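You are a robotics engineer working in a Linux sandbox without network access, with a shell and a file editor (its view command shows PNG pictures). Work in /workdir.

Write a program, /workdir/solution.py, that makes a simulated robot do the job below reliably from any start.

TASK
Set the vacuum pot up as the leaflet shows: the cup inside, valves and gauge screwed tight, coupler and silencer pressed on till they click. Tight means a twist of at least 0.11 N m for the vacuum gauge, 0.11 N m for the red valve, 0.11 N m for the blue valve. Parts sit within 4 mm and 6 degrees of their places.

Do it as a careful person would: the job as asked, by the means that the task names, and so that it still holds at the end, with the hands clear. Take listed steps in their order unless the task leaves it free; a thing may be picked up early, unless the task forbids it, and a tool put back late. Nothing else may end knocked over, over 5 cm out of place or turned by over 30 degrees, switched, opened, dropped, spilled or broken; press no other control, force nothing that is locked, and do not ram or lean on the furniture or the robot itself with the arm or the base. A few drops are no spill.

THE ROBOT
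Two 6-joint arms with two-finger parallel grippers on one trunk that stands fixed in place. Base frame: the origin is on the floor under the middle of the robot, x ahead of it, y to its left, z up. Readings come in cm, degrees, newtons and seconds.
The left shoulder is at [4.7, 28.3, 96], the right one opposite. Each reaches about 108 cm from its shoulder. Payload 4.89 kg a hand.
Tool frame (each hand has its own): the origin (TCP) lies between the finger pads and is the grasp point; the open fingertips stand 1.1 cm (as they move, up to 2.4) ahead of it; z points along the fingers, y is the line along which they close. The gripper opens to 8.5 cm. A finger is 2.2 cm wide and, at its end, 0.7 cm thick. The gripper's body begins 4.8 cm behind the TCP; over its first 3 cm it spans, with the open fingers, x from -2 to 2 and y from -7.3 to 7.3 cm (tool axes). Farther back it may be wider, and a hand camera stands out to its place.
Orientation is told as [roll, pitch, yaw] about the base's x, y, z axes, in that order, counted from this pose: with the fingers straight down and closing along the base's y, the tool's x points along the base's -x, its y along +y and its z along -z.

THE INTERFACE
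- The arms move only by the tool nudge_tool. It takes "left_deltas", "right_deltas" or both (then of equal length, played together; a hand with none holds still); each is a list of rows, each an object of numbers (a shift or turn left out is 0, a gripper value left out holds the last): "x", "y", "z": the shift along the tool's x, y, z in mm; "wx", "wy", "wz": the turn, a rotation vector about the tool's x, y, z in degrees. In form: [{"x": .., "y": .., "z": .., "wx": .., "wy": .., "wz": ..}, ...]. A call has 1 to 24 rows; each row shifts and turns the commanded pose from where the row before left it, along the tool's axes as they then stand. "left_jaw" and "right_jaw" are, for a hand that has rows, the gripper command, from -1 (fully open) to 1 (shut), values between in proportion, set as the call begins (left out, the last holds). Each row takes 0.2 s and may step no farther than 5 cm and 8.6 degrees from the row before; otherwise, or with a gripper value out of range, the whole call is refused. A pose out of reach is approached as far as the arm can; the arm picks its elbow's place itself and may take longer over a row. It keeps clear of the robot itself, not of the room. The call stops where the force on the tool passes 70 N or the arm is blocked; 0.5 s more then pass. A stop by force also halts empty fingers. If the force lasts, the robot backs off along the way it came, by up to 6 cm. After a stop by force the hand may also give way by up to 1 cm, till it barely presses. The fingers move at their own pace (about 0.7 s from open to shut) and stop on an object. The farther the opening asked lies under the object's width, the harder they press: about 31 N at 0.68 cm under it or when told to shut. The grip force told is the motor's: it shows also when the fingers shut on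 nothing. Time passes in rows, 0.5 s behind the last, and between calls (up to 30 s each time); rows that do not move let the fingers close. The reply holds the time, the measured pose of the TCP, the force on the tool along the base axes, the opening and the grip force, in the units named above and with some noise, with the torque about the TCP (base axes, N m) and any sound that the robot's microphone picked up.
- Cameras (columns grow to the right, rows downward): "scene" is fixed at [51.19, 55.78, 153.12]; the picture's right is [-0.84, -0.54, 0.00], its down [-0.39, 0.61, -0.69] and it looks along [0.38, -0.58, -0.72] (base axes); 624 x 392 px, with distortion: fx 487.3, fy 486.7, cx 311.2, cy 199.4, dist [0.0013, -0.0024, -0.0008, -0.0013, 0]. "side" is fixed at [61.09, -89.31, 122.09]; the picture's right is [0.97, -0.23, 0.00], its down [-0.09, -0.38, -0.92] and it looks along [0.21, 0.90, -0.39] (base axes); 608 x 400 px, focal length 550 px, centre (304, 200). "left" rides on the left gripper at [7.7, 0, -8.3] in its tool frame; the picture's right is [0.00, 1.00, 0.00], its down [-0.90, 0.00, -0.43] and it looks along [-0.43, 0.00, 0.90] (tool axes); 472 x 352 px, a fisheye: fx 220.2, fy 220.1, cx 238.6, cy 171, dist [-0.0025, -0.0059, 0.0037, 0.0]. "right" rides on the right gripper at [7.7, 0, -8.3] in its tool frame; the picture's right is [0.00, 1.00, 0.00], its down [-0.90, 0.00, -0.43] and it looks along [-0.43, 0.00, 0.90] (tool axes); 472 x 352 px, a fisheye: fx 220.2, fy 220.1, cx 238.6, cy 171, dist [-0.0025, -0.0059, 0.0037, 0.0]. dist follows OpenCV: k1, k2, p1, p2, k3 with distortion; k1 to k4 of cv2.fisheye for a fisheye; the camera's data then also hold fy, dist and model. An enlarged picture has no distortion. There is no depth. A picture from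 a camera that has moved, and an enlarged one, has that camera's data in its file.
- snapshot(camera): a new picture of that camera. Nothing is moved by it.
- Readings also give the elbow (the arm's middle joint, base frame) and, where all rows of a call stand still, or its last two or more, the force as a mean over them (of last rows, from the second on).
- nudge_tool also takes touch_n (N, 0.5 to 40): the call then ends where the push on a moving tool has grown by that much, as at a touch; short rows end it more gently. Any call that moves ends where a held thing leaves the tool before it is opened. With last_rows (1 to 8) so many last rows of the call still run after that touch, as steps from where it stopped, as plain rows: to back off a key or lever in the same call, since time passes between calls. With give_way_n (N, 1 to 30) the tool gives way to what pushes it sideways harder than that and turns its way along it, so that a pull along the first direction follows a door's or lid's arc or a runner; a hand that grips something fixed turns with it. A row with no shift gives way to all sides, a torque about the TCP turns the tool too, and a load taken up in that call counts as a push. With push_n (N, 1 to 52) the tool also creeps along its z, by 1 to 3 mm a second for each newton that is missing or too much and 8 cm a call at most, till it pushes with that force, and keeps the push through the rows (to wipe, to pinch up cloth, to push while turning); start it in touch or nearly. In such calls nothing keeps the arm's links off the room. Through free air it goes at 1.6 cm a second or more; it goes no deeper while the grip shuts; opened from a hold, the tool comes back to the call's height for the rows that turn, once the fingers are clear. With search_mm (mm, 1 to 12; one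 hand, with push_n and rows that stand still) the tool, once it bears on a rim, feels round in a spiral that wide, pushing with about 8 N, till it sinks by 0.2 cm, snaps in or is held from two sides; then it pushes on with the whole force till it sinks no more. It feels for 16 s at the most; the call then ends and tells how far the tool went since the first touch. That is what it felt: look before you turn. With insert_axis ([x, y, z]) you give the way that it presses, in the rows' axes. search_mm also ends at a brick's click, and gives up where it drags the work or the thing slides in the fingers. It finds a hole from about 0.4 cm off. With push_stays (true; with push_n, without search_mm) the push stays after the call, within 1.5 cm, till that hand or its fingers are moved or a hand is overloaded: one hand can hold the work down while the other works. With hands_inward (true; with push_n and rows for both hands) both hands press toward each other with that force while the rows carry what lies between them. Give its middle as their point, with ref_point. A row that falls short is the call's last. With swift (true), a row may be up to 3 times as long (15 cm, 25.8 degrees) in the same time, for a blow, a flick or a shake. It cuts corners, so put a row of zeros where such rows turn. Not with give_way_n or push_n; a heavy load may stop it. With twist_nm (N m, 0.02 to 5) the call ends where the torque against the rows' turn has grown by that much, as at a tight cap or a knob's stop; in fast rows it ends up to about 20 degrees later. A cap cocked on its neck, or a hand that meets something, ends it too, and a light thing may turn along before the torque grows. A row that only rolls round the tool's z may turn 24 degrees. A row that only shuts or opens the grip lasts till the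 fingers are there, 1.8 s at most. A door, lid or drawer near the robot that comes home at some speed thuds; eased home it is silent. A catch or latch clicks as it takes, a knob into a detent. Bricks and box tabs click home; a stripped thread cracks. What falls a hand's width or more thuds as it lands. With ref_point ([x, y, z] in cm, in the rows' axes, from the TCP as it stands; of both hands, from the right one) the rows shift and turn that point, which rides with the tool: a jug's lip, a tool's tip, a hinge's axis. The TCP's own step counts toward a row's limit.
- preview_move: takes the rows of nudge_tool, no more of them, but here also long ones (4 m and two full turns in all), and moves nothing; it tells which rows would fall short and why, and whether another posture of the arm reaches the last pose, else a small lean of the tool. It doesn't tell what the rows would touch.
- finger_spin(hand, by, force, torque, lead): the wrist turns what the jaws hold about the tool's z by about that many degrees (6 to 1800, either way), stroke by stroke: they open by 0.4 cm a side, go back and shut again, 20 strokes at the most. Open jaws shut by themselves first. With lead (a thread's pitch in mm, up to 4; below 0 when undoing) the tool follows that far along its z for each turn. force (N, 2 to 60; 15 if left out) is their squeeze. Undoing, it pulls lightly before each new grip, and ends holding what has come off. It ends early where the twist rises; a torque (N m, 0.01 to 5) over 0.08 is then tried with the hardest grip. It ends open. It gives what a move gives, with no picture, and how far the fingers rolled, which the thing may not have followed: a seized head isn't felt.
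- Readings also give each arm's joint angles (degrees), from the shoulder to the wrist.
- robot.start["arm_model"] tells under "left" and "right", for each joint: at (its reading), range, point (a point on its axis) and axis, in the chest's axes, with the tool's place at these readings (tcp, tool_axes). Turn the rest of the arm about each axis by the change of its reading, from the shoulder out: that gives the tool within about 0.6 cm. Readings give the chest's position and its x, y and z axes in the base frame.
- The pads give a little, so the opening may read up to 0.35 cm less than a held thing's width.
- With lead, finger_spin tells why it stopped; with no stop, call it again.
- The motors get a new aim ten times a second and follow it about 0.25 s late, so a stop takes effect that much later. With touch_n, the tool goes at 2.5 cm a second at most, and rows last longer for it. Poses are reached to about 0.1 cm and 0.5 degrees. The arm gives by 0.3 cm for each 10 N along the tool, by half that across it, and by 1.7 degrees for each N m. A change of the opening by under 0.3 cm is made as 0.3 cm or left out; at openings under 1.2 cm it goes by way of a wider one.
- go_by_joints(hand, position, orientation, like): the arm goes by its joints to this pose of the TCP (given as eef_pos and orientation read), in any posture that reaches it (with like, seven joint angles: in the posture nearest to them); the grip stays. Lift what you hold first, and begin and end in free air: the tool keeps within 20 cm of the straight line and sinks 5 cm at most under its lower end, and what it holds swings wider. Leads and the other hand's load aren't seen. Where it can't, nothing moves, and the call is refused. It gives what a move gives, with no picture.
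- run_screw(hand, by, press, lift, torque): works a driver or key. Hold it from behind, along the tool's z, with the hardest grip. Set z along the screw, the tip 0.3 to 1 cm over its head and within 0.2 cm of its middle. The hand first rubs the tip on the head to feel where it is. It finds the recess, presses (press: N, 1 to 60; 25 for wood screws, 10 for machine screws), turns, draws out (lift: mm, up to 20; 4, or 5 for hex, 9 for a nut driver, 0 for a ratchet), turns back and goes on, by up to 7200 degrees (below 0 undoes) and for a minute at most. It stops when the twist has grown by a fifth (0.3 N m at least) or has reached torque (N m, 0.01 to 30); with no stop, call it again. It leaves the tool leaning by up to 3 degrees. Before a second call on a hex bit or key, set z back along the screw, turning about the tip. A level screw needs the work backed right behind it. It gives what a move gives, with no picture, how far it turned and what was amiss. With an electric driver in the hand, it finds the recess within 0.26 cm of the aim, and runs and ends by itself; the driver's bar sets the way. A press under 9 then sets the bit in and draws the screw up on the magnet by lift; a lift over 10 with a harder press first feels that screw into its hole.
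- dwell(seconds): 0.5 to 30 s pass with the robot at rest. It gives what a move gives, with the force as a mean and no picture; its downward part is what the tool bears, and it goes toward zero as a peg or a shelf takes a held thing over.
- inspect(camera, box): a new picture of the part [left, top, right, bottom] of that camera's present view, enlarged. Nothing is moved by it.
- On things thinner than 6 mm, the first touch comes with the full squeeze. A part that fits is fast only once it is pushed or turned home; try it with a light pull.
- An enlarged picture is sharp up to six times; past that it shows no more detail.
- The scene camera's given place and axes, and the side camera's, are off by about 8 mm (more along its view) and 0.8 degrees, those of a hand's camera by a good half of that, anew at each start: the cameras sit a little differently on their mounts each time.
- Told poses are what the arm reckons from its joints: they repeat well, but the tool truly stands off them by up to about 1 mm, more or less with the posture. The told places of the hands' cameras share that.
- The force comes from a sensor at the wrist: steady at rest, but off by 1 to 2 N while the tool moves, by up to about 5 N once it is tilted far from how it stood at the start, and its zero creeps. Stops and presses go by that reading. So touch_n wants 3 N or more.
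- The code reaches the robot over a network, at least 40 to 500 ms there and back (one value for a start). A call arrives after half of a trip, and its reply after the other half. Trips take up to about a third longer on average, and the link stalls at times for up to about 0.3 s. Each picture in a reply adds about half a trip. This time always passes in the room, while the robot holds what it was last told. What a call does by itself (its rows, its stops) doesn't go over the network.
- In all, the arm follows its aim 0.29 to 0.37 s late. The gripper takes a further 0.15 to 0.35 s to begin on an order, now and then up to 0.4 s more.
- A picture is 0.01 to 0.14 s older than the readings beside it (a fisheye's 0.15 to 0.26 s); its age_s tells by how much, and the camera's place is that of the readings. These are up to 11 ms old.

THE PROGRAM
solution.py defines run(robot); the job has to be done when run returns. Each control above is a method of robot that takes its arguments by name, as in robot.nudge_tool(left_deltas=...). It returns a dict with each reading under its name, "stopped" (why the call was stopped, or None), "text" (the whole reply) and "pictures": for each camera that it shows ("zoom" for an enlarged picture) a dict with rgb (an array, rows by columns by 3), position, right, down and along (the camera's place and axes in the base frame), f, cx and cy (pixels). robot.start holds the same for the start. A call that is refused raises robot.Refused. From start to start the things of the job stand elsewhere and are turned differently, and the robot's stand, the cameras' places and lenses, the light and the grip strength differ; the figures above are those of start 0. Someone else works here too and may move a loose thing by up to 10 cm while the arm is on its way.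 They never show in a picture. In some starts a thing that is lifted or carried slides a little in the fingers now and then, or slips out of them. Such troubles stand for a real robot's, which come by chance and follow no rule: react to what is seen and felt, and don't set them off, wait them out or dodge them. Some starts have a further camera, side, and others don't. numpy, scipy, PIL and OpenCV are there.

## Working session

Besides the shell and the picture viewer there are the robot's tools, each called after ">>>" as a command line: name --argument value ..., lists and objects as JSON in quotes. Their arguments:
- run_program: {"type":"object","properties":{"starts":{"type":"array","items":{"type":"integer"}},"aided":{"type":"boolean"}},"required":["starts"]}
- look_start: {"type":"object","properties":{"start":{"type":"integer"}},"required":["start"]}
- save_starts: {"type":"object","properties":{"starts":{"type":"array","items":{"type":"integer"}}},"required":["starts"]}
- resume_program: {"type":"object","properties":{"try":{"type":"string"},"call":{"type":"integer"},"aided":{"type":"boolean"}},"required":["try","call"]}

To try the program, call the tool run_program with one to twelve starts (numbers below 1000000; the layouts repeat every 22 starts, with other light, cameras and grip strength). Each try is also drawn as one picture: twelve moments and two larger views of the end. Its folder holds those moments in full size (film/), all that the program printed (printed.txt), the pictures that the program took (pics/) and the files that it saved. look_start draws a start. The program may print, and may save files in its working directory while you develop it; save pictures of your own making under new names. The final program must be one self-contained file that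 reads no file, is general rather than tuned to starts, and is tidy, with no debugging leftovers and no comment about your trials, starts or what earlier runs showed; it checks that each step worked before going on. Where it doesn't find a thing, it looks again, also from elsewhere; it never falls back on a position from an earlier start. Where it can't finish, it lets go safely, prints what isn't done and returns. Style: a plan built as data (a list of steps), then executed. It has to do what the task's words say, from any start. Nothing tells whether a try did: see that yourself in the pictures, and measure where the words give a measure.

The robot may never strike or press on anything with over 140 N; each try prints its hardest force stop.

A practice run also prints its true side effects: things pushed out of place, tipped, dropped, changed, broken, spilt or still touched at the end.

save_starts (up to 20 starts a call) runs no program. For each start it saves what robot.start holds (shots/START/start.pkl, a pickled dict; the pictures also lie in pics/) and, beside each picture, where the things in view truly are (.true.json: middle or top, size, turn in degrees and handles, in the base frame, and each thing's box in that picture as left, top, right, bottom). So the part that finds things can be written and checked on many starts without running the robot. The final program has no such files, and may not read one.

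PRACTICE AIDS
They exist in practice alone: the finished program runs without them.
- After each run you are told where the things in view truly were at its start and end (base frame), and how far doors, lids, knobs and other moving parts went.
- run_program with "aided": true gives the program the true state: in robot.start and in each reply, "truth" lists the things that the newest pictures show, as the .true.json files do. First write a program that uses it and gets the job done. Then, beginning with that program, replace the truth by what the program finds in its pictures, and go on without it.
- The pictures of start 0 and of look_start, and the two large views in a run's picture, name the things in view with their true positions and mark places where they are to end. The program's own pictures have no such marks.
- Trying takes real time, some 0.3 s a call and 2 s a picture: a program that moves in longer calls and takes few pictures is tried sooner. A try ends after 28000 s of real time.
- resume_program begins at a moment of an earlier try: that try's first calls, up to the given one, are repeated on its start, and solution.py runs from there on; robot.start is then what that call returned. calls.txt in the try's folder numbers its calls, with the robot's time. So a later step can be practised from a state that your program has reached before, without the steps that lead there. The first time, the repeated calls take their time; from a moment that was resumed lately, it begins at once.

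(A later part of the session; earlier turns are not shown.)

```bash
cd /workdir && cat dev/hooks.py dev/off.py dev/lg.sh; ls runs | tail -20; ls shots | head -30
```

```text
# ---- development hooks
import pickle, time, traceback
np.set_printoptions(suppress=True, linewidth=200, precision=2)
TRUTH = {}
NAMES = {'pot': 'vacuum pot', 'gasket': 'gasket', 'lid': 'pot lid', 'cup': 'silicone cup', 'gauge': 'vacuum gauge', 'red valve': 'red valve', 'blue valve': 'blue valve', 'silencer': 'silencer', 'coupler': 'hose coupler', 'board': 'fittings board'}
_LOG = open('log.txt', 'w')
_T0 = time.process_time()
_N = [0]
def log(*a): print(*a, file=_LOG, flush=True)
_call = Link.call
def _logged(self, control, **kw):
    try:
        rep = _call(self, control, **kw)
    except Exception as e:
        log('  REFUSED', control, repr(e)[:300]); raise
    _N[0] += 1
    for th in rep.get('truth') or []: TRUTH[th['name']] = dict(th, n=_N[0])
    if control != 'inspect':
        h = kw.get('hand') or ('left' if 'left_deltas' in kw else 'right')
        l = self.readings
        extra = ' / '.join(x for x in rep['text'].split('\n') if not x.startswith(('left_', 'right_', 'chest', 'clock', 'left joints', 'right joints', 'stops so far')))
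        opt = {k: (len(v) if 'deltas' in k else (round(v, 2) if isinstance(v, float) else v)) for k, v in kw.items() if k not in ('hand', 'insert_axis')}
        log(f'  [{_N[0]}] {l["clock"]} {h[0].upper()} {control[:6]}', ' '.join(f'{k.replace("_deltas","").replace("left_","").replace("right_","")}={v}' for k, v in opt.items()), l[h + '_eef_pos'], l[h + '_orientation'], 'F', l[h + '_wrist_force'], 'M', l[h + '_moment'], 'w', l[h + '_width'], l[h + '_gripper_force'], '|', extra[:500])
    return rep
Link.call = _logged
_enlarge = enlarge
def enlarge(arm, point, radius):
    v = _enlarge(arm, point, radius)
    v.name = f'v{_N[0]:03d}'
    ok, jpg = cv2.imencode('.png', v.rgb.astype(np.uint8))
    pic = dict(png=jpg, position=v.told.p, along=v.told.axis, right=v.told.R[:, 0], f=v.f, cx=v.centre[0], cy=v.centre[1])
    pickle.dump(dict(pic=pic, tool=(v.tool.p, v.tool.R), opening=v.opening, mount=arm.mount, cast=arm.cast, side=arm.side, truth=dict(TRUTH), point=np.array(point), radius=radius), open(v.name + '.pkl', 'wb'))
    return v
def boxmid(name, pose):
    h = SHAPES[name].hull; return pose((h.min(0) + h.max(0)) / 2)
def told(name, pose):
    if pose is None: return f'{name} NONE'
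    s = f'{name} {boxmid(name, pose)} t{between(pose.axis, UP):.0f}'
    t = TRUTH.get(NAMES[name])
    if t: s += f' ERR {boxmid(name, pose) - np.array(t["centre"])} dt{between(pose.axis, UP) - t["tilt"]:.0f}' + (' (old)' if t['n'] < _N[0] - 3 else '')
    return s
def _wrap(owner, name, after):
    f = getattr(owner, name) if not isinstance(owner, dict) else owner[name]
    def g(*a, **k):
        t = time.process_time(); r = f(*a, **k); after(r, time.process_time() - t, *a, **k); return r
    if isinstance(owner, dict): owner[name] = g
    else: setattr(owner, name, g)
def _dump(scene, tag, **more):
    pickle.dump(dict(poses={k: (p.p, p.R) for k, p in scene.poses.items()}, mounted=list(scene.mounted), home=set(scene.home), table=dict(vars(scene.table)) if tag == 'update' else None, truth=dict(TRUTH), **more), open(f's{_N[0]:03d}_{tag}.pkl', 'wb'))
_wrap(Scene, 'search', lambda r, t, s, name, views: log(f'SEARCH {told(name, r.pose)} {r.colour:.2f}+{r.outline:.2f} {t:.0f}s'))
_wrap(Scene, 'update', lambda r, t, s, views: _dump(s, 'update', views=[v.name for v in views]))
_wrap(Worker, 'all_agree', lambda r, t, w, name, seen, views: r or log('DISAGREE', name))
_refit = Scene.refit
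def _refit2(self, name, pose, views, **k):
    r = _refit(self, name, pose, views, **k)
    if k: log(f'EXAMINE {told(name, r.pose)} {r.colour:.2f}+{r.outline:.2f} moved {np.linalg.norm(boxmid(name, r.pose) - boxmid(name, pose)):.2f}', *[v.name for v in views]); _dump(self, 'examine' + name[:3], name=name, guess=(pose.p, pose.R), found=(r.pose.p, r.pose.R), views=[v.name for v in views])
    return r
Scene.refit = _refit2
_wrap(Worker, 'confirm', lambda r, t, w, arm, name: log('CONFIRM', told(name, w.scene.poses[name]), f'v{_N[0]:03d}'))
_in_hand = Worker.look_in_hand
def _in_hand2(w, arm):
    h = w.load(arm); before = arm.pose @ h.tool.inverse(); r = _in_hand(w, arm); after = arm.pose @ h.tool.inverse()
    log(f'INHAND {r:.2f} before', told(h.name, before), '| after', told(h.name, after), f'v{_N[0]:03d}')
    _dump(w.scene, 'inhand', name=h.name, guess=(before.p, before.R), found=(after.p, after.R), views=[f'v{_N[0]:03d}'])
    return r
Worker.look_in_hand = _in_hand2
def _planned(T, t, scene, arms, name, *a, **k):
    _dump(scene, 'plan', name=name)
    if not T: return log('PLAN', name, 'NONE', f'{t:.0f}s')
    a = scene.poses[name] @ T.hold.tool; b = T.target @ T.hold.tool
    log('PLAN', name, T.arm.side, 'cost %.2f chord %.1f w %.1f open %.1f tilt %d/%d roll %d/%d slack %.1f/%.1f room %.2f/%.2f' % (T.cost, T.hold.chord, T.hold.width, T.hold.opening, between(a.axis, -UP), between(b.axis, -UP), T.arm.roll(a), T.arm.roll(b), T.arm.slack(a), T.arm.slack(b), approach_room(scene, T.arm, a, T.hold.opening), approach_room(scene, T.arm, b, T.hold.opening, [name])), T.hold.tool.p, 'to', T.target.p, f'{t:.0f}s')
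_wrap(globals(), 'plan_transfer', _planned)
_wrap(globals(), 'plan_slide', lambda r, t, *a: log('SLIDE', r[0].side, r[1][0], r[1][-1], r[2], f'{t:.0f}s'))
_wrap(globals(), 'calibrate', lambda r, t, arm: log('CALIB', arm.side, f'{r:.2f}', arm.mount, arm.cast, f'{t:.0f}s'))
_wrap(Worker, 'touch_table', lambda r, t, *a: log(f'TABLE {r:.2f}'))
def _trouble(self, *a):
    Exception.__init__(self, *a); log('TROUBLE', *a, '@', '<'.join(f.name for f in traceback.extract_stack()[-2:-8:-1] if f.name != 'g'))
Trouble.__init__ = _trouble
_print = print
def print(*a, **k):
    if 'file' not in k:
        log('PRINT', *a, f'(call {_N[0]}, cpu {time.process_time() - _T0:.0f})')
        if str(a[0]).startswith('Done'): return
        a = (f'[{_N[0]}]', *a)
    _print(*a, **k)
_run = run
def run(robot):
    try: _run(robot)
    except Exception:
        log(traceback.format_exc()); raise
    print('END', f'cpu {time.process_time() - _T0:.0f}')
import glob, sys
exec(''.join(open(f).read() for f in sorted(glob.glob('/workdir/src/[a-y]_*.py'))))
import pickle, time
np.set_printoptions(suppress=True, linewidth=200, precision=3)
def load(f, mount=None):
    d = pickle.load(open(f, 'rb'))
    if 'png' in d['pic']: d['pic']['rgb'] = cv2.imdecode(d['pic']['png'], 1)
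    v = View(d['pic'], Pose(*d['tool']), d['opening'], d['mount'] if mount is None else mount, d.get('cast', np.zeros(3))); v.d = d; v.name = f.split('/')[-1][:-4]
    return v
def ring(c, r, n=60, a0=0, a1=360):
    a = np.radians(a0 + (np.arange(n) + .5) * (a1 - a0) / n)
    return np.array(c) + r * np.stack([np.cos(a), np.sin(a), 0 * a], 1), np.stack([-np.sin(a), np.cos(a), 0 * a], 1)
def img(v, pts=(), gain=1.4, sc=1.0, col=(255, 255, 0), label=None):
    im = cv2.resize(np.clip(v.rgb * gain, 0, 255).astype(np.uint8), None, fx=sc, fy=sc, interpolation=cv2.INTER_CUBIC if sc > 1 else cv2.INTER_AREA)
    for P in pts:
        for p in (v.project(P) + .5) * sc - .5: cv2.circle(im, tuple(np.round(np.clip(p, -1e3, 1e4) * 16).astype(int)), 12, col, -1, cv2.LINE_AA, 4)
    cv2.putText(im, label or getattr(v, 'name', ''), (3, 12), 0, .42, (255, 255, 255))
    return im
def sheet(ims, out='/tmp/a.png', cols=3):
    h = max(i.shape[0] for i in ims); w = max(i.shape[1] for i in ims); rows = -(-len(ims) // cols)
    S = np.zeros((rows * h, cols * w, 3), np.uint8)
    for k, i in enumerate(ims): S[(k // cols) * h:(k // cols) * h + i.shape[0], (k % cols) * w:(k % cols) * w + i.shape[1]] = i
    cv2.imwrite(out, S[:, :, ::-1])
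def plane(v, O, U, W, ru, rw, px, step=.5, gain=1.4):
    a = np.arange(ru[0], ru[1], px); b = np.arange(rw[0], rw[1], px)
    im = np.clip(sample(v.rgb, v.project(np.array(O, float) + a[None, :, None] * np.array(U) + b[:, None, None] * np.array(W))) * gain, 0, 255).astype(np.uint8); ov = im.copy()
    for a in np.arange(np.ceil(ru[0] / step) * step, ru[1], step):
        x = int(round((a - ru[0]) / px)); cv2.line(ov, (x, 0), (x, im.shape[0]), (255, 255, 0), 1); cv2.putText(im, '%g' % round(a, 2), (x + 2, 10), 0, .35, (255, 255, 0))
    for a in np.arange(np.ceil(rw[0] / step) * step, rw[1], step):
        y = int(round((a - rw[0]) / px)); cv2.line(ov, (0, y), (im.shape[1], y), (255, 255, 0), 1); cv2.putText(im, '%g' % round(a, 2), (0, y - 2), 0, .35, (255, 255, 0))
    return cv2.addWeighted(im, .78, ov, .22, 0)
def runviews(n, pat='*'): return [load(f) for f in sorted(glob.glob(f'/workdir/runs/{n}*/v*{pat}.pkl'))]

NAMES = {'pot': 'vacuum pot', 'gasket': 'gasket', 'lid': 'pot lid', 'cup': 'silicone cup', 'gauge': 'vacuum gauge', 'red valve': 'red valve', 'blue valve': 'blue valve', 'silencer': 'silencer', 'coupler': 'hose coupler', 'board': 'fittings board'}
def views(n, run='006'):
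    vs = runviews(f'{run}_start{n}'); m = {v.d['side']: v.d['mount'] for v in vs}
    for v in vs: v.remount(m[v.d['side']])
    if run == '006':
        for side in m:
            c = colour_cast([v for v in vs if v.d['side'] == side and v.name.endswith('sur')][1])
            for v in vs:
                if v.d['side'] == side: v.tints -= np.float32(c); v.cast = c
    return vs
def drawn(v, shape, pose, others=(), crop=None, **kw):
    pts, _ = visible_edges(shape, pose, v, list(others) + [(fingers(round(v.opening, 1)), v.tool @ FINGER_FRAME)])
    return img(v, [pose(pts)] if len(pts) else [], **kw)
def boxmid(name, pose):
    h = SHAPES[name].hull; return pose((h.min(0) + h.max(0)) / 2)
def drawn(v, shape, pose, others=(), **kw):
    e = Fit(shape, pose, [v], list(others), np.ones(6)).cues()[1]
    return img(v, [pose(e[0][1])] if e else [], **kw)
def V(run, name): return load(glob.glob(f'/workdir/runs/{run}*/{name}.pkl')[0]) if '_' in run else None
def state(run, n, tag=''):
    d = pickle.load(open(sorted(glob.glob(f'/workdir/runs/{run}/s{n:03d}_{tag}*.pkl'))[0], 'rb'))
    return revive(d, run, n)
def revive(d, run, n):
    ups = [f for f in sorted(glob.glob(f'/workdir/runs/{run}/s*_update.pkl')) if int(f.split('/')[-1][1:].split('_')[0]) <= n]
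    t = Table.__new__(Table); t.__dict__.update(pickle.load(open(ups[-1], 'rb'))['table'])
    sc = Scene(t); sc.poses = {k: Pose(*v) for k, v in d['poses'].items()}; sc.mounted = d['mounted']; sc.home = d['home']
    d['scene'] = sc; d['V'] = [load(f'/workdir/runs/{run}/{v}.pkl') for v in d.get('views', [])]
    for k in ('guess', 'found'):
        if k in d: d[k] = Pose(*d[k])
    return d
def states(pattern, tag):
    for f in sorted(glob.glob(f'/workdir/runs/{pattern}/s*_{tag}*.pkl')):
        run, n = f.split('/')[-2], int(f.split('/')[-1][1:].split('_')[0])
        d = revive(pickle.load(open(f, 'rb')), run, n); d['id'] = f'{run}:{n}'; yield d
#!/bin/bash
# lg.sh run from to
awk -v a=$2 -v b=$3 '/^  \[/{n=substr($1,2,length($1)-2)+0} n>=a && n<=b' /workdir/runs/$1*/log.txt | sed 's/nudge_ deltas=//; s/\.0\b//g' | cut -c1-${4:-250}
006_start9
007_start0
008_start0
009_start0
010_start0
011_start0
012_start0
013_start0
014_start0
015_start0
016_start0
017_start0
018_start0
019_start0
019_start1
019_start4
019_start5
020_start0
020_start1
020_start2
0
1
10
11
12
13
14
15
16
17
18
19
2
3
4
5
6
7
8
9
```

View /workdir/start0/pics/000_scene.png

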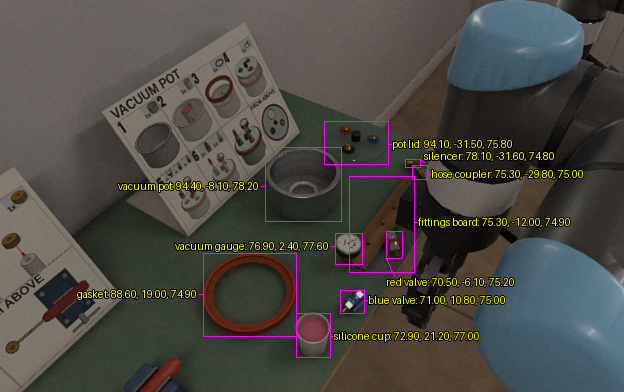

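```bash
cd /workdir && grep -v '^  \[' runs/019_start0/log.txt | cut -c1-200 | head -120; nproc; free -g | head -2
```

```text
CALIB left 0.80 [-0.49 -0.16  0.69  0.33  0.16 -0.16] [-0.01 -0.01  0.14] 1s
CALIB right 0.90 [ 0.29 -0.41  0.47  0.22 -0.3   0.27] [ 0.01 -0.03  0.23] 1s
TABLE 73.97
SEARCH pot [94.58 -8.12 78.21] t0 ERR [ 0.18 -0.02  0.01] dt0 0.97+0.90 2s
SEARCH gasket [88.61 18.95 74.88] t0 ERR [ 0.01 -0.05 -0.02] dt0 0.73+0.86 2s
SEARCH lid [ 94.27 -31.52  75.79] t0 ERR [ 0.17 -0.02 -0.01] dt0 0.61+0.87 2s
SEARCH board [ 75.44 -12.01  74.89] t0 ERR [ 0.14 -0.01 -0.01] dt0 (old) 0.91+0.82 2s
SEARCH cup [72.95 21.2  76.99] t0 ERR [ 0.05 -0.   -0.01] dt0 0.96+0.83 2s
SEARCH gauge [77.29  2.4  76.97] t8 ERR [ 0.39  0.   -0.63] dt8 0.80+0.64 5s
SEARCH red valve [70.62 -6.06 75.2 ] t98 ERR [0.12 0.04 0.  ] dt-2 0.55+0.80 5s
SEARCH blue valve [71.07 10.76 75.01] t90 ERR [ 0.07 -0.04  0.01] dt-0 0.62+0.75 3s
SEARCH silencer [ 78.27 -31.6   74.77] t98 ERR [ 0.17 -0.   -0.03] dt-0 0.79+0.94 1s
SEARCH coupler [ 75.49 -29.89  74.98] t90 ERR [ 0.19 -0.09 -0.02] dt0 0.79+0.76 2s
PRINT Done: the table looked over. (call 42, cpu 28)
PLAN cup right cost 0.87 chord 0.9 w 5.7 open 6.9 tilt 17/17 roll 20/-2 slack 6.7/4.7 room 0.61/0.79 [-0.47 -0.13  6.9 ] to [94.6  -8.11 74.86] 6s
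EXAMINE pot [94.54 -8.13 78.24] t0 ERR [ 0.14 -0.03  0.04] dt0 0.97+0.93 moved 0.04 v045 v047
EXAMINE cup [73.01 21.22 77.1 ] t0 ERR [0.11 0.02 0.1 ] dt0 0.82+0.85 moved 0.12 v049 v051
PLAN cup right cost 0.87 chord 0.9 w 5.7 open 6.9 tilt 17/17 roll 20/-2 slack 6.7/4.8 room 0.61/0.79 [-0.47 -0.13  6.9 ] to [94.56 -8.12 74.89] 4s
CONFIRM cup [73.01 21.22 77.11] t0 ERR [0.11 0.02 0.11] dt0 v054
CONFIRM pot [94.54 -8.12 78.23] t0 ERR [ 0.14 -0.02  0.03] dt0 v062
INHAND 0.00 before cup [94.49 -8.19 81.03] t0 ERR [0.09 0.01 0.13] dt-1 | after cup [94.49 -8.19 81.03] t0 ERR [0.09 0.01 0.13] dt-1 v063
EXAMINE cup [94.46 -8.19 78.05] t0 ERR [0.06 0.01 0.15] dt0 0.85+0.81 moved 0.12 v070 v072
PRINT Done: the cup in the pot. (call 72, cpu 46)
PLAN gasket left cost 2.30 chord 1.1 w 1.7 open 2.9 tilt 22/22 roll -1/-18 slack 18.0/2.4 room 0.49/0.66 [-0.84  7.83  2.88] to [94.56 -8.12 81.78] 5s
EXAMINE pot [94.39 -8.1  78.19] t0 ERR [-0.01 -0.   -0.01] dt0 0.95+0.94 moved 0.16 v076 v078
EXAMINE gasket [88.55 18.96 74.95] t0 ERR [-0.05 -0.04  0.05] dt0 0.65+0.82 moved 0.09 v080 v082
PLAN gasket left cost 2.26 chord 1.1 w 1.7 open 2.9 tilt 22/22 roll -1/-18 slack 18.0/2.6 room 0.49/0.67 [-0.84  7.83  2.88] to [94.39 -8.1  81.74] 4s
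CONFIRM gasket [88.55 18.96 74.94] t0 ERR [-0.05 -0.04  0.04] dt0 v085
CONFIRM pot [94.4  -8.1  78.18] t0 ERR [-0.   -0.   -0.02] dt0 v092
INHAND 0.19 before gasket [94.44 -8.08 85.14] t1 ERR [-0.06  0.02  0.04] dt1 | after gasket [94.41 -8.09 84.95] t0 ERR [-0.09  0.01 -0.15] dt0 v093
EXAMINE gasket [94.34 -8.12 82.69] t0 ERR [-0.06 -0.02 -0.01] dt0 0.65+0.84 moved 0.06 v100 v102
PRINT Done: the gasket on the rim. (call 102, cpu 64)
PLAN lid right cost 0.95 chord 1.4 w 2.4 open 3.6 tilt 12/12 roll -33/-2 slack 8.7/2.3 room 0.57/2.50 [-0.4  -0.19  4.27] to [94.34 -8.12 82.89] 2s
EXAMINE gasket [94.45 -8.07 82.77] t0 ERR [0.05 0.03 0.07] dt0 0.67+0.85 moved 0.15 v105 v107
EXAMINE lid [ 94.2  -31.55  75.85] t0 ERR [ 0.1  -0.05  0.05] dt0 0.60+0.83 moved 0.10 v109 v111
PLAN lid right cost 0.97 chord 1.4 w 2.4 open 3.6 tilt 12/12 roll -33/-2 slack 8.8/2.2 room 0.57/2.50 [-0.4  -0.19  4.27] to [94.46 -8.07 82.97] 2s
CONFIRM lid [ 94.18 -31.54  75.88] t0 ERR [ 0.08 -0.04  0.08] dt0 v114
CONFIRM gasket [94.43 -8.11 82.81] t0 ERR [ 0.03 -0.01  0.11] dt0 v121
INHAND 0.08 before lid [94.34 -7.99 87.19] t0 ERR [0.04 0.01 0.09] dt0 | after lid [94.39 -8.   87.12] t0 ERR [0.09 0.   0.02] dt0 v122
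CONFIRM gasket [94.42 -8.11 82.82] t0 ERR [ 0.02 -0.01  0.12] dt0 v127
INHAND 0.03 before lid [94.47 -8.13 87.31] t0 ERR [ 0.07 -0.03  0.01] dt0 | after lid [94.46 -8.11 87.3 ] t0 ERR [ 0.06 -0.01 -0.  ] dt0 v128
EXAMINE lid [94.47 -8.04 84.81] t0 ERR [ 0.07 -0.04  0.11] dt0 0.66+0.88 moved 0.09 v135 v137
PRINT Done: the lid in the gasket. (call 137, cpu 77)
SLIDE right [94.51 -8.05 74.06] [ 86.51 -16.05  74.06] [] 1s
EXAMINE lid [94.48 -8.04 84.78] t0 ERR [ 0.08 -0.04  0.08] dt0 0.67+0.86 moved 0.03 v139 v141
SLIDE right [94.54 -8.06 74.03] [ 86.54 -16.06  74.03] [] 1s
CONFIRM lid [94.48 -8.04 84.76] t0 ERR [ 0.08 -0.04  0.06] dt0 v144
EXAMINE lid [ 91.11 -11.69  84.67] t22 ERR [-3.89 -2.79 -0.03] dt22 0.07+0.23 moved 0.72 v153 v155
TROUBLE the lid is not where it was @ locate<draw_near<run<run<<module><_run_code
PRINT Trouble with the pot within reach: the lid is not where it was. (call 155, cpu 83)
SEARCH lid [95.1  -8.97 84.77] t0 ERR [ 0.1  -0.07  0.07] dt0 0.66+0.89 3s
SEARCH board [ 75.44 -12.04  74.88] t0 ERR [ 0.14 -0.04 -0.02] dt0 (old) 0.92+0.92 1s
SEARCH gauge [77.05  2.34 77.55] t0 ERR [ 0.15 -0.06 -0.05] dt0 0.69+0.68 1s
SEARCH red valve [70.62 -6.06 75.01] t90 ERR [ 0.12  0.04 -0.19] dt-10 0.57+0.68 1s
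SEARCH blue valve [71.16 10.74 74.98] t90 ERR [ 0.16 -0.06 -0.02] dt-0 0.66+0.82 1s
SEARCH silencer [ 78.26 -31.64  74.76] t98 ERR [ 0.16 -0.04 -0.04] dt-0 0.80+0.92 1s
SEARCH coupler [ 75.52 -29.87  74.97] t90 ERR [ 0.22 -0.07 -0.03] dt-0 0.78+0.79 1s
SLIDE right [95.15 -9.   74.02] [ 87.15 -17.    74.02] [] 1s
EXAMINE lid [95.12 -8.94 84.78] t0 ERR [ 0.12 -0.04  0.08] dt0 0.66+0.86 moved 0.04 v177 v179
SLIDE right [95.15 -8.96 74.03] [ 87.15 -16.96  74.03] [] 1s
CONFIRM lid [95.12 -8.94 84.77] t0 ERR [ 0.12 -0.04  0.07] dt0 v182
EXAMINE lid [ 87.   -16.8   84.77] t0 ERR [ 0.1  -0.    0.07] dt0 0.62+0.89 moved 0.02 v191 v193
PRINT Done: the pot within reach. (call 193, cpu 100)
PLAN red valve right cost 1.13 chord 1.6 w 2.9 open 4.1 tilt 55/35 roll -101/0 slack 20.2/18.8 room 0.38/0.97 [-0.13  1.32  4.43] to [ 89.96 -20.19  84.97] 3s
EXAMINE lid [ 87.   -16.81  84.78] t0 ERR [ 0.1  -0.01  0.08] dt0 0.65+0.88 moved 0.01 v195 v197
EXAMINE red valve [70.57 -6.09 75.38] t99 ERR [0.07 0.01 0.18] dt-1 0.63+0.47 moved 0.38 v199 v201
PLAN red valve right cost 1.07 chord 1.9 w 2.8 open 4.0 tilt 33/65 roll 74/61 slack 21.0/6.8 room 0.40/1.57 [0.22 1.77 3.42] to [ 89.96 -20.2   84.98] 3s
CONFIRM red valve [70.57 -6.08 75.39] t99 ERR [0.07 0.02 0.19] dt-1 v204
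  REFUSED nudge_tool Refused('row 23 steps farther than a row can; nothing moved')
PRINT Trouble with the red valve tight on the red stud: row 23 steps farther than a row can; nothing moved. (call 209, cpu 111)
INHAND 0.31 before red valve [70.5  -5.99 77.32] t99 ERR [-0.1   0.01  0.12] dt-1 | after red valve [70.79 -6.15 77.3 ] t100 ERR [ 0.19 -0.15  0.1 ] dt-0 v211
SEARCH lid [ 86.98 -16.84  84.76] t0 ERR [ 0.08 -0.04  0.06] dt0 0.65+0.92 1s
SEARCH board [ 75.45 -12.    74.89] t0 ERR [ 0.15 -0.   -0.01] dt0 0.92+0.83 1s
SEARCH gauge [77.01  2.38 77.6 ] t0 ERR [ 0.11 -0.02  0.  ] dt0 0.77+0.83 1s
SEARCH red valve [70.15 -6.13 74.98] t90 ERR [ 0.15 -0.03 -0.02] dt-0 0.58+0.78 1s
SEARCH blue valve [71.03 10.73 75.01] t90 ERR [ 0.03 -0.07  0.01] dt0 0.55+0.77 1s
SEARCH silencer [ 78.29 -31.63  74.75] t98 ERR [ 0.19 -0.03 -0.05] dt-0 0.76+0.95 1s
SEARCH coupler [ 75.54 -29.82  74.97] t90 ERR [ 0.24 -0.02 -0.03] dt-0 0.73+0.73 1s
PLAN blue valve right cost 0.58 chord 2.1 w 2.9 open 4.1 tilt 15/75 roll -46/1 slack 4.0/28.2 room 0.59/1.28 [-0.25  1.74  2.46] to [ 82.58 -17.71  84.96] 5s
EXAMINE lid [ 87.   -16.81  84.78] t0 ERR [ 0.1  -0.01  0.08] dt0 0.62+0.90 moved 0.05 v238 v240
EXAMINE blue valve [71.13 10.73 75.06] t90 ERR [ 0.13 -0.07  0.06] dt0 0.51+0.49 moved 0.11 v242 v244
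PLAN blue valve right cost 0.59 chord 2.1 w 2.9 open 4.1 tilt 15/75 roll -46/1 slack 4.0/28.1 room 0.59/1.27 [-0.24  1.74  2.46] to [ 82.59 -17.68  84.98] 3s
CONFIRM blue valve [71.05 10.74 75.12] t90 ERR [ 0.05 -0.06  0.12] dt0 v247
CONFIRM lid [ 87.   -16.81  84.78] t0 ERR [ 0.1  -0.01  0.08] dt0 v255
INHAND 0.52 before blue valve [ 82.6  -17.39  90.23] t0 ERR [-0.1   0.01  0.03] dt-1 | after blue valve [ 83.   -17.43  90.39] t1 ERR [ 0.3  -0.03  0.19] dt0 v256
INHAND 0.08 before blue valve [ 82.65 -17.43  90.09] t0 ERR [ 0.25 -0.13  0.19] dt-1 | after blue valve [ 82.6  -17.36  90.12] t1 ERR [ 0.2  -0.06  0.22] dt-0 v258
EXAMINE lid [ 86.9  -16.83  84.79] t0 ERR [ 0.   -0.03  0.09] dt0 0.61+0.93 moved 0.10 v266 v269
EXAMINE blue valve [ 82.68 -17.51  87.76] t0 ERR [ 0.08 -0.01  0.16] dt0 0.51+0.64 moved 0.19 v267 v270
EXAMINE lid [ 86.87 -16.75  84.78] t0 ERR [ 0.07 -0.05  0.08] dt0 0.65+0.91 moved 0.08 v282 v285
EXAMINE blue valve [ 82.64 -17.42  87.42] t0 ERR [ 0.04 -0.02  0.12] dt0 0.50+0.60 moved 0.06 v283 v286
PRINT Done: the blue valve tight on the blue stud. (call 286, cpu 142)
PLAN gauge right cost 0.23 chord 1.8 w 5.0 open 6.2 tilt 20/20 roll 8/-4 slack 16.8/12.2 room 0.57/1.78 [-0.44 -0.11  5.34] to [ 88.3  -12.49  84.98] 2s
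EXAMINE lid [ 86.91 -16.74  84.76] t0 ERR [ 0.11 -0.04  0.06] dt0 0.66+0.89 moved 0.05 v288 v290
EXAMINE gauge [77.04  2.39 77.77] t0 ERR [ 0.14 -0.01  0.17] dt0 0.59+0.83 moved 0.17 v292 v294
PLAN gauge right cost 0.23 chord 1.8 w 5.0 open 6.2 tilt 20/20 roll 8/-4 slack 16.8/12.1 room 0.57/1.77 [-0.44 -0.11  5.34] to [ 88.33 -12.47  84.96] 1s
CONFIRM gauge [77.03  2.39 77.78] t0 ERR [ 0.13 -0.01  0.18] dt0 v297
CONFIRM lid [ 86.92 -16.73  84.74] t0 ERR [ 0.12 -0.03  0.04] dt0 v304
INHAND 0.00 before gauge [ 88.36 -12.46  90.2 ] t0 ERR [ 0.06 -0.06  0.2 ] dt0 | after gauge [ 88.36 -12.46  90.2 ] t0 ERR [ 0.06 -0.06  0.2 ] dt0 v305
EXAMINE lid [ 86.91 -16.71  84.75] t0 ERR [ 0.01 -0.01  0.05] dt0 0.57+0.91 moved 0.03 v312 v315
EXAMINE gauge [ 88.34 -12.46  87.82] t0 ERR [ 0.04 -0.06  0.22] dt0 0.58+0.78 moved 0.08 v313 v316
EXAMINE lid [ 86.86 -16.5   84.74] t0 ERR [ 0.06 -0.    0.04] dt0 0.56+0.93 moved 0.21 v328 v331
EXAMINE gauge [ 88.43 -12.33  87.52] t0 ERR [ 0.03 -0.03  0.22] dt0 0.48+0.81 moved 0.16 v329 v332
PRINT Done: the gauge tight on the black stud. (call 332, cpu 161)
PLAN red valve right cost 0.88 chord 1.4 w 2.9 open 4.1 tilt 54/35 roll -93/0 slack 19.3/19.1 room 0.60/0.75 [-0.16  1.4   4.55] to [ 89.71 -19.99  84.94] 5s
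EXAMINE lid [ 86.86 -16.56  84.75] t0 ERR [ 0.06 -0.06  0.05] dt0 0.67+0.89 moved 0.06 v334 v336
EXAMINE red valve [70.11 -6.14 75.15] t90 ERR [ 0.11 -0.04  0.15] dt0 0.58+0.60 moved 0.17 v338 v340
PLAN red valve right cost 0.77 chord 1.8 w 2.9 open 4.1 tilt 55/35 roll -94/-7 slack 19.4/19.3 room 0.49/0.67 [0.04 1.24 4.31] to [ 89.72 -20.04  84.95] 5s
CONFIRM red valve [70.09 -6.16 75.12] t90 ERR [ 0.09 -0.06  0.12] dt-0 v344
CONFIRM lid [ 86.87 -16.56  84.75] t0 ERR [ 0.07 -0.06  0.05] dt0 v352
INHAND 0.54 before red valve [ 89.71 -19.69  90.17] t0 ERR [-0.09 -0.09 -0.03] dt0 | after red valve [ 90.25 -19.56  90.06] t1 ERR [ 0.45  0.04 -0.14] dt1 v353
INHAND 0.07 before red valve [ 89.76 -19.76  90.07] t0 ERR [ 0.56  0.04 -0.13] dt-1 | after red valve [ 89.76 -19.75  90.01] t1 ERR [ 0.56  0.05 -0.19] dt-0 v355
EXAMINE lid [ 86.87 -16.56  84.73] t0 ERR [ 0.07 -0.06  0.03] dt0 0.63+0.93 moved 0.02 v363 v366
EXAMINE red valve [ 89.75 -19.74  87.68] t0 ERR [ 0.05 -0.04  0.08] dt0 0.46+0.60 moved 0.25 v364 v367
EXAMINE lid [ 87.04 -16.42  84.75] t0 ERR [ 0.04 -0.02  0.05] dt0 0.62+0.95 moved 0.22 v379 v382
EXAMINE red valve [ 89.66 -19.81  87.39] t0 ERR [ 0.06 -0.01  0.09] dt0 0.46+0.54 moved 0.05 v380 v383
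PRINT Done: the red valve tight on the red stud. (call 383, cpu 189)
PLAN coupler right cost 1.10 chord 1.8 w 2.0 open 3.2 tilt 4/84 roll 10/-6 slack 20.6/18.1 room 0.58/0.64 [-2.13 -0.    1.69] to [ 89.61 -20.08  88.99] 5s
EXAMINE red valve [ 89.65 -19.84  87.38] t0 ERR [ 0.05 -0.04  0.08] dt0 0.47+0.55 moved 0.04 v385 v387
EXAMINE silencer [ 78.19 -31.63  74.87] t98 ERR [ 0.09 -0.03  0.07] dt0 0.81+0.61 moved 0.15 v389 v392
EXAMINE coupler [ 75.46 -29.89  75.04] t90 ERR [ 0.16 -0.09  0.04] dt0 0.55+0.55 moved 0.12 v390 v393
2
               total        used        free      shared  buff/cache   available
Mem:               3           0           3           0           0           3
```

```bash
cd /workdir && dev/lg.sh 019_start0 143 151 330; echo ...; dev/lg.sh 019_start0 181 189 330; echo ...; dev/lg.sh 019_start0 254 281 420
```

```text
  [143] 325.2 R nudge_ right=8 [93.25, -8.44, 91.12] [0, -11.7, 15.2] F [-0.3, 0.4, 0.9] M [-0.06, 0.01, 0] w 3.63 0.1 | 
CONFIRM lid [94.48 -8.04 84.76] t0 ERR [ 0.08 -0.04  0.06] dt0 v144
  [145] 329.7 R nudge_ right=12 touch_n=5 [93.96, -8.06, 87.26] [0.1, -12.2, 14.7] F [-0.4, -0.4, 0.6] M [0.05, -0.03, 0.02] w 3.63 0.1 | 
  [146] 331.4 R nudge_ right=1 jaw=1 [93.97, -8.07, 87.29] [0.1, -12.2, 14.7] F [0.2, -1.9, 1.1] M [0.24, 0.07, -0.02] w 2.42 30.2 | 
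  [147] 335.3 R nudge_ right=24 touch_n=25 [89.64, -12.16, 88.6] [1.3, -14.3, 15.1] F [3.5, 3.4, 2] M [0.04, -0.02, 0.11] w 2.5 30.2 | stopped in row 16 (right hand): the force on the tool changed by as much as was asked; the commanded pose now lies on the row's line, as far along as the tool got
  [148] 337.4 R nudge_ right=6 [89.97, -11.88, 88.62] [1.4, -14.4, 15.1] F [4.1, 3.4, 1.5] M [0, -0.06, 0.07] w 2.46 30.7 | 
  [149] 339.4 R nudge_ right=1 jaw=0.15 [89.98, -11.87, 88.58] [1.5, -14.5, 15.1] F [0.1, -0.3, 0.9] M [0.04, 0.06, 0.02] w 3.59 0.1 | 
  [150] 341.3 R nudge_ right=5 [88.9, -12.32, 92.49] [1.3, -14.1, 15.1] F [0, -0.3, 0.1] M [0.05, 0.02, 0.01] w 3.59 0.1 | 
  [151] 343.3 R nudge_ right=5 [82.45, -14.58, 100.05] [0.1, -14.6, 19.4] F [0, 0.5, 0.6] M [-0.06, 0.02, -0.01] w 3.59 0.1 | 
...
  [181] 401.5 R nudge_ right=7 [92.67, -9.62, 90.73] [0, -24, 15] F [-0.5, 0, 1.1] M [0, 0, 0.01] w 3.63 0.1 | 
CONFIRM lid [95.12 -8.94 84.77] t0 ERR [ 0.12 -0.04  0.07] dt0 v182
  [183] 405.9 R nudge_ right=12 touch_n=5 [94.32, -9.16, 87.16] [0, -24, 15] F [-0.4, 0.1, 1] M [-0.03, 0.03, -0.01] w 3.63 0.1 | 
  [184] 407.5 R nudge_ right=1 jaw=1 [94.29, -9.16, 87.09] [0, -24, 15] F [-3.4, -1.2, 4.3] M [-0.42, -0.11, -0.01] w 2.38 31 | 
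  [185] 413.2 R nudge_ right=24 touch_n=25 [86.05, -17.04, 87.08] [0.1, -24.5, 15.2] F [6.2, 7.3, 2.1] M [0.08, -0.16, 0.09] w 2.38 30.9 | 
  [186] 415.3 R nudge_ right=6 [86.15, -17.05, 87.09] [0, -24, 14.9] F [-3.1, -0.6, 2.4] M [-0.14, -0.02, -0.17] w 2.38 30.7 | 
  [187] 416.8 R nudge_ right=1 jaw=0.15 [86.14, -17.03, 86.99] [0, -24, 14.9] F [-0.1, -0.1, 0.6] M [0.02, 0.03, 0.02] w 3.59 0 | 
  [188] 418.7 R nudge_ right=5 [84.63, -17.46, 90.64] [0, -24, 14.9] F [-0.8, -0.4, -0.2] M [0.08, -0.11, 0.01] w 3.59 0.1 | 
  [189] 420.8 R nudge_ right=5 [79.59, -21.01, 100.12] [0.3, -14.7, 29.3] F [-0.2, 0.3, -0.1] M [-0.03, 0, 0] w 3.59 0.1 | 
...
  [254] 558.5 R nudge_ right=1 [80.82, -17.44, 89.97] [-0.9, -75.3, 4.5] F [0.5, -1.7, 0.3] M [0.12, 0.13, 0.31] w 2.85 30.8 | 
CONFIRM lid [ 87.   -16.81  84.78] t0 ERR [ 0.1  -0.01  0.08] dt0 v255
INHAND 0.52 before blue valve [ 82.6  -17.39  90.23] t0 ERR [-0.1   0.01  0.03] dt-1 | after blue valve [ 83.   -17.43  90.39] t1 ERR [ 0.3  -0.03  0.19] dt0 v256
  [257] 563 R nudge_ right=4 [80.52, -16.95, 89.72] [-1.7, -74.1, -7.7] F [-0.2, -2.2, -0.8] M [0.17, -0.07, 0.35] w 2.85 30.7 | 
INHAND 0.08 before blue valve [ 82.65 -17.43  90.09] t0 ERR [ 0.25 -0.13  0.19] dt-1 | after blue valve [ 82.6  -17.36  90.12] t1 ERR [ 0.2  -0.06  0.22] dt-0 v258
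  [259] 565.7 R nudge_ right=4 [80.59, -16.85, 88.62] [0.1, -73.5, -14.7] F [0, -2.4, -0.8] M [0.16, -0.07, 0.36] w 2.85 30.9 | 
  [260] 567.7 R nudge_ right=10 touch_n=4 [80.67, -16.81, 88.03] [0.1, -73.6, -14.7] F [0, -2.1, 0.4] M [0.15, -0.12, 0.31] w 2.85 31.2 | stopped in row 6 (right hand): the force on the tool changed by as much as was asked; the commanded pose now lies on the row's line, as far along as the tool got
  [261] 572.9 R nudge_ right=3 push_n=8 search_mm=4 [80.82, -16.99, 87.42] [1.9, -74.4, -15.7] F [-0.2, -1.7, 0.8] M [0.19, -0.08, 0.33] w 2.85 30.3 | the right tool went since the first touch: [0.17, -0.18, -0.61] / stopped in row 3 (right hand): it sank and bears again, or is held from two sides; the commanded pose is now the measured one
  [262] 574.4 R nudge_ right=1 jaw=0.05 [80.82, -16.99, 87.42] [1.9, -74.4, -15.8] F [-0.5, -2, -0.1] M [0.15, -0.1, 0.32] w 4.06 0 | 
  [263] 576.3 R nudge_ right=5 [77.08, -16.06, 88.41] [2, -74.5, -15.8] F [0.5, -2.4, -0.3] M [0.15, -0.08, 0.32] w 4.06 0.1 | 
  [264] 579.5 R nudge_ right=10 [79.12, -16.48, 97.86] [0, -14.7, -20.7] F [-0.4, -0.8, -0.1] M [0.11, -0.06, 0.01] w 4.06 0 | 
  [265] 581.4 R nudge_ right=1 jaw=-1 [79.12, -16.47, 97.85] [0, -14.7, -20.7] F [-0.3, -0.9, -0.3] M [0.11, -0.03, 0.01] w 8.5 0 | 
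  [268] 585.5 R nudge_ right=12 [80.45, -21.06, 97.78] [0.1, -14.2, 54.4] F [0, 0.4, 0.6] M [-0.09, 0.03, 0.03] w 8.5 0.1 | 
EXAMINE lid [ 86.9  -16.83  84.79] t0 ERR [ 0.   -0.03  0.09] dt0 0.61+0.93 moved 0.10 v266 v269
EXAMINE blue valve [ 82.68 -17.51  87.76] t0 ERR [ 0.08 -0.01  0.16] dt0 0.51+0.64 moved 0.19 v267 v270
  [271] 591.2 R nudge_ right=1 jaw=0.2 [80.45, -21.05, 97.78] [0.1, -14.2, 54.4] F [-0.1, 0.3, 0.6] M [-0.07, 0.01, 0.03] w 3.35 0.1 | 
  [272] 594 R nudge_ right=9 [82.5, -17.72, 94.42] [0, 0.1, 2.5] F [-0.2, -0.4, 0.3] M [0.04, -0.04, 0.01] w 3.35 0.1 | 
  [273] 595.4 R nudge_ right=3 [82.52, -17.77, 93.45] [0, 0.1, 2.6] F [-0.4, -0.3, 0.3] M [0.03, -0.05, 0.02] w 3.35 0.2 | 
  [274] 597.7 R nudge_ right=7 touch_n=5 [82.54, -17.76, 91.12] [0.2, -0.2, 2.6] F [0.1, -0.1, 0.1] M [0.01, 0.03, 0.01] w 3.35 0 | 
  [275] 599.2 R nudge_ right=1 jaw=0.55 [82.55, -17.75, 91.17] [0.2, -0.3, 2.5] F [0.2, 0.1, 0.1] M [0.08, 0, 0] w 1.99 2.8 | 
  [276] 663.6 R finger by=1440 force=15 torque=0.17 lead=1 [82.47, -17.63, 90.91] [0.9, 0.2, -146.8] F [0, 0.3, -0.3] M [-0.04, 0.01, 0] w 3.04 0.1 | fingers rolled: 1050 / strokes: 7
  [277] 685.2 R finger by=1440 force=15 torque=0.17 lead=1 [82.5, -17.64, 90.9] [-0.2, -0.6, 2.5] F [0, -0.5, -0.4] M [0.06, 0.01, -0.01] w 2.92 0 | fingers rolled: 19 / strokes: 2 / stopped: the twist at the wrist rose to the torque asked for
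  [278] 697.5 R finger by=1440 force=15 torque=0.17 lead=1 [82.51, -17.64, 90.91] [-0.2, -0.7, -0.2] F [0.1, -0.2, -0.4] M [0.03, 0.02, 0.01] w 2.92 0 | fingers rolled: 1 / strokes: 2 / stopped: the twist at the wrist rose to the torque asked for
  [279] 699.4 R nudge_ right=5 [82.49, -17.65, 94.1] [-0.2, -0.7, -0.2] F [-0.2, -0.5, -0.2] M [0.06, -0.02, 0] w 2.92 0 | 
  [280] 702.5 R nudge_ right=9 [79.67, -14.89, 97.35] [-0.1, -14.4, -45.3] F [-0.1, -0.9, -0.3] M [0.1, -0.04, 0.02] w 2.92 0.1 | 
  [281] 704.2 R nudge_ right=1 jaw=-1 [79.67, -14.9, 97.35] [-0.1, -14.4, -45.3] F [-0.1, -0.6, -0.3] M [0.07, -0.04, 0] w 8.5 0 | 
```

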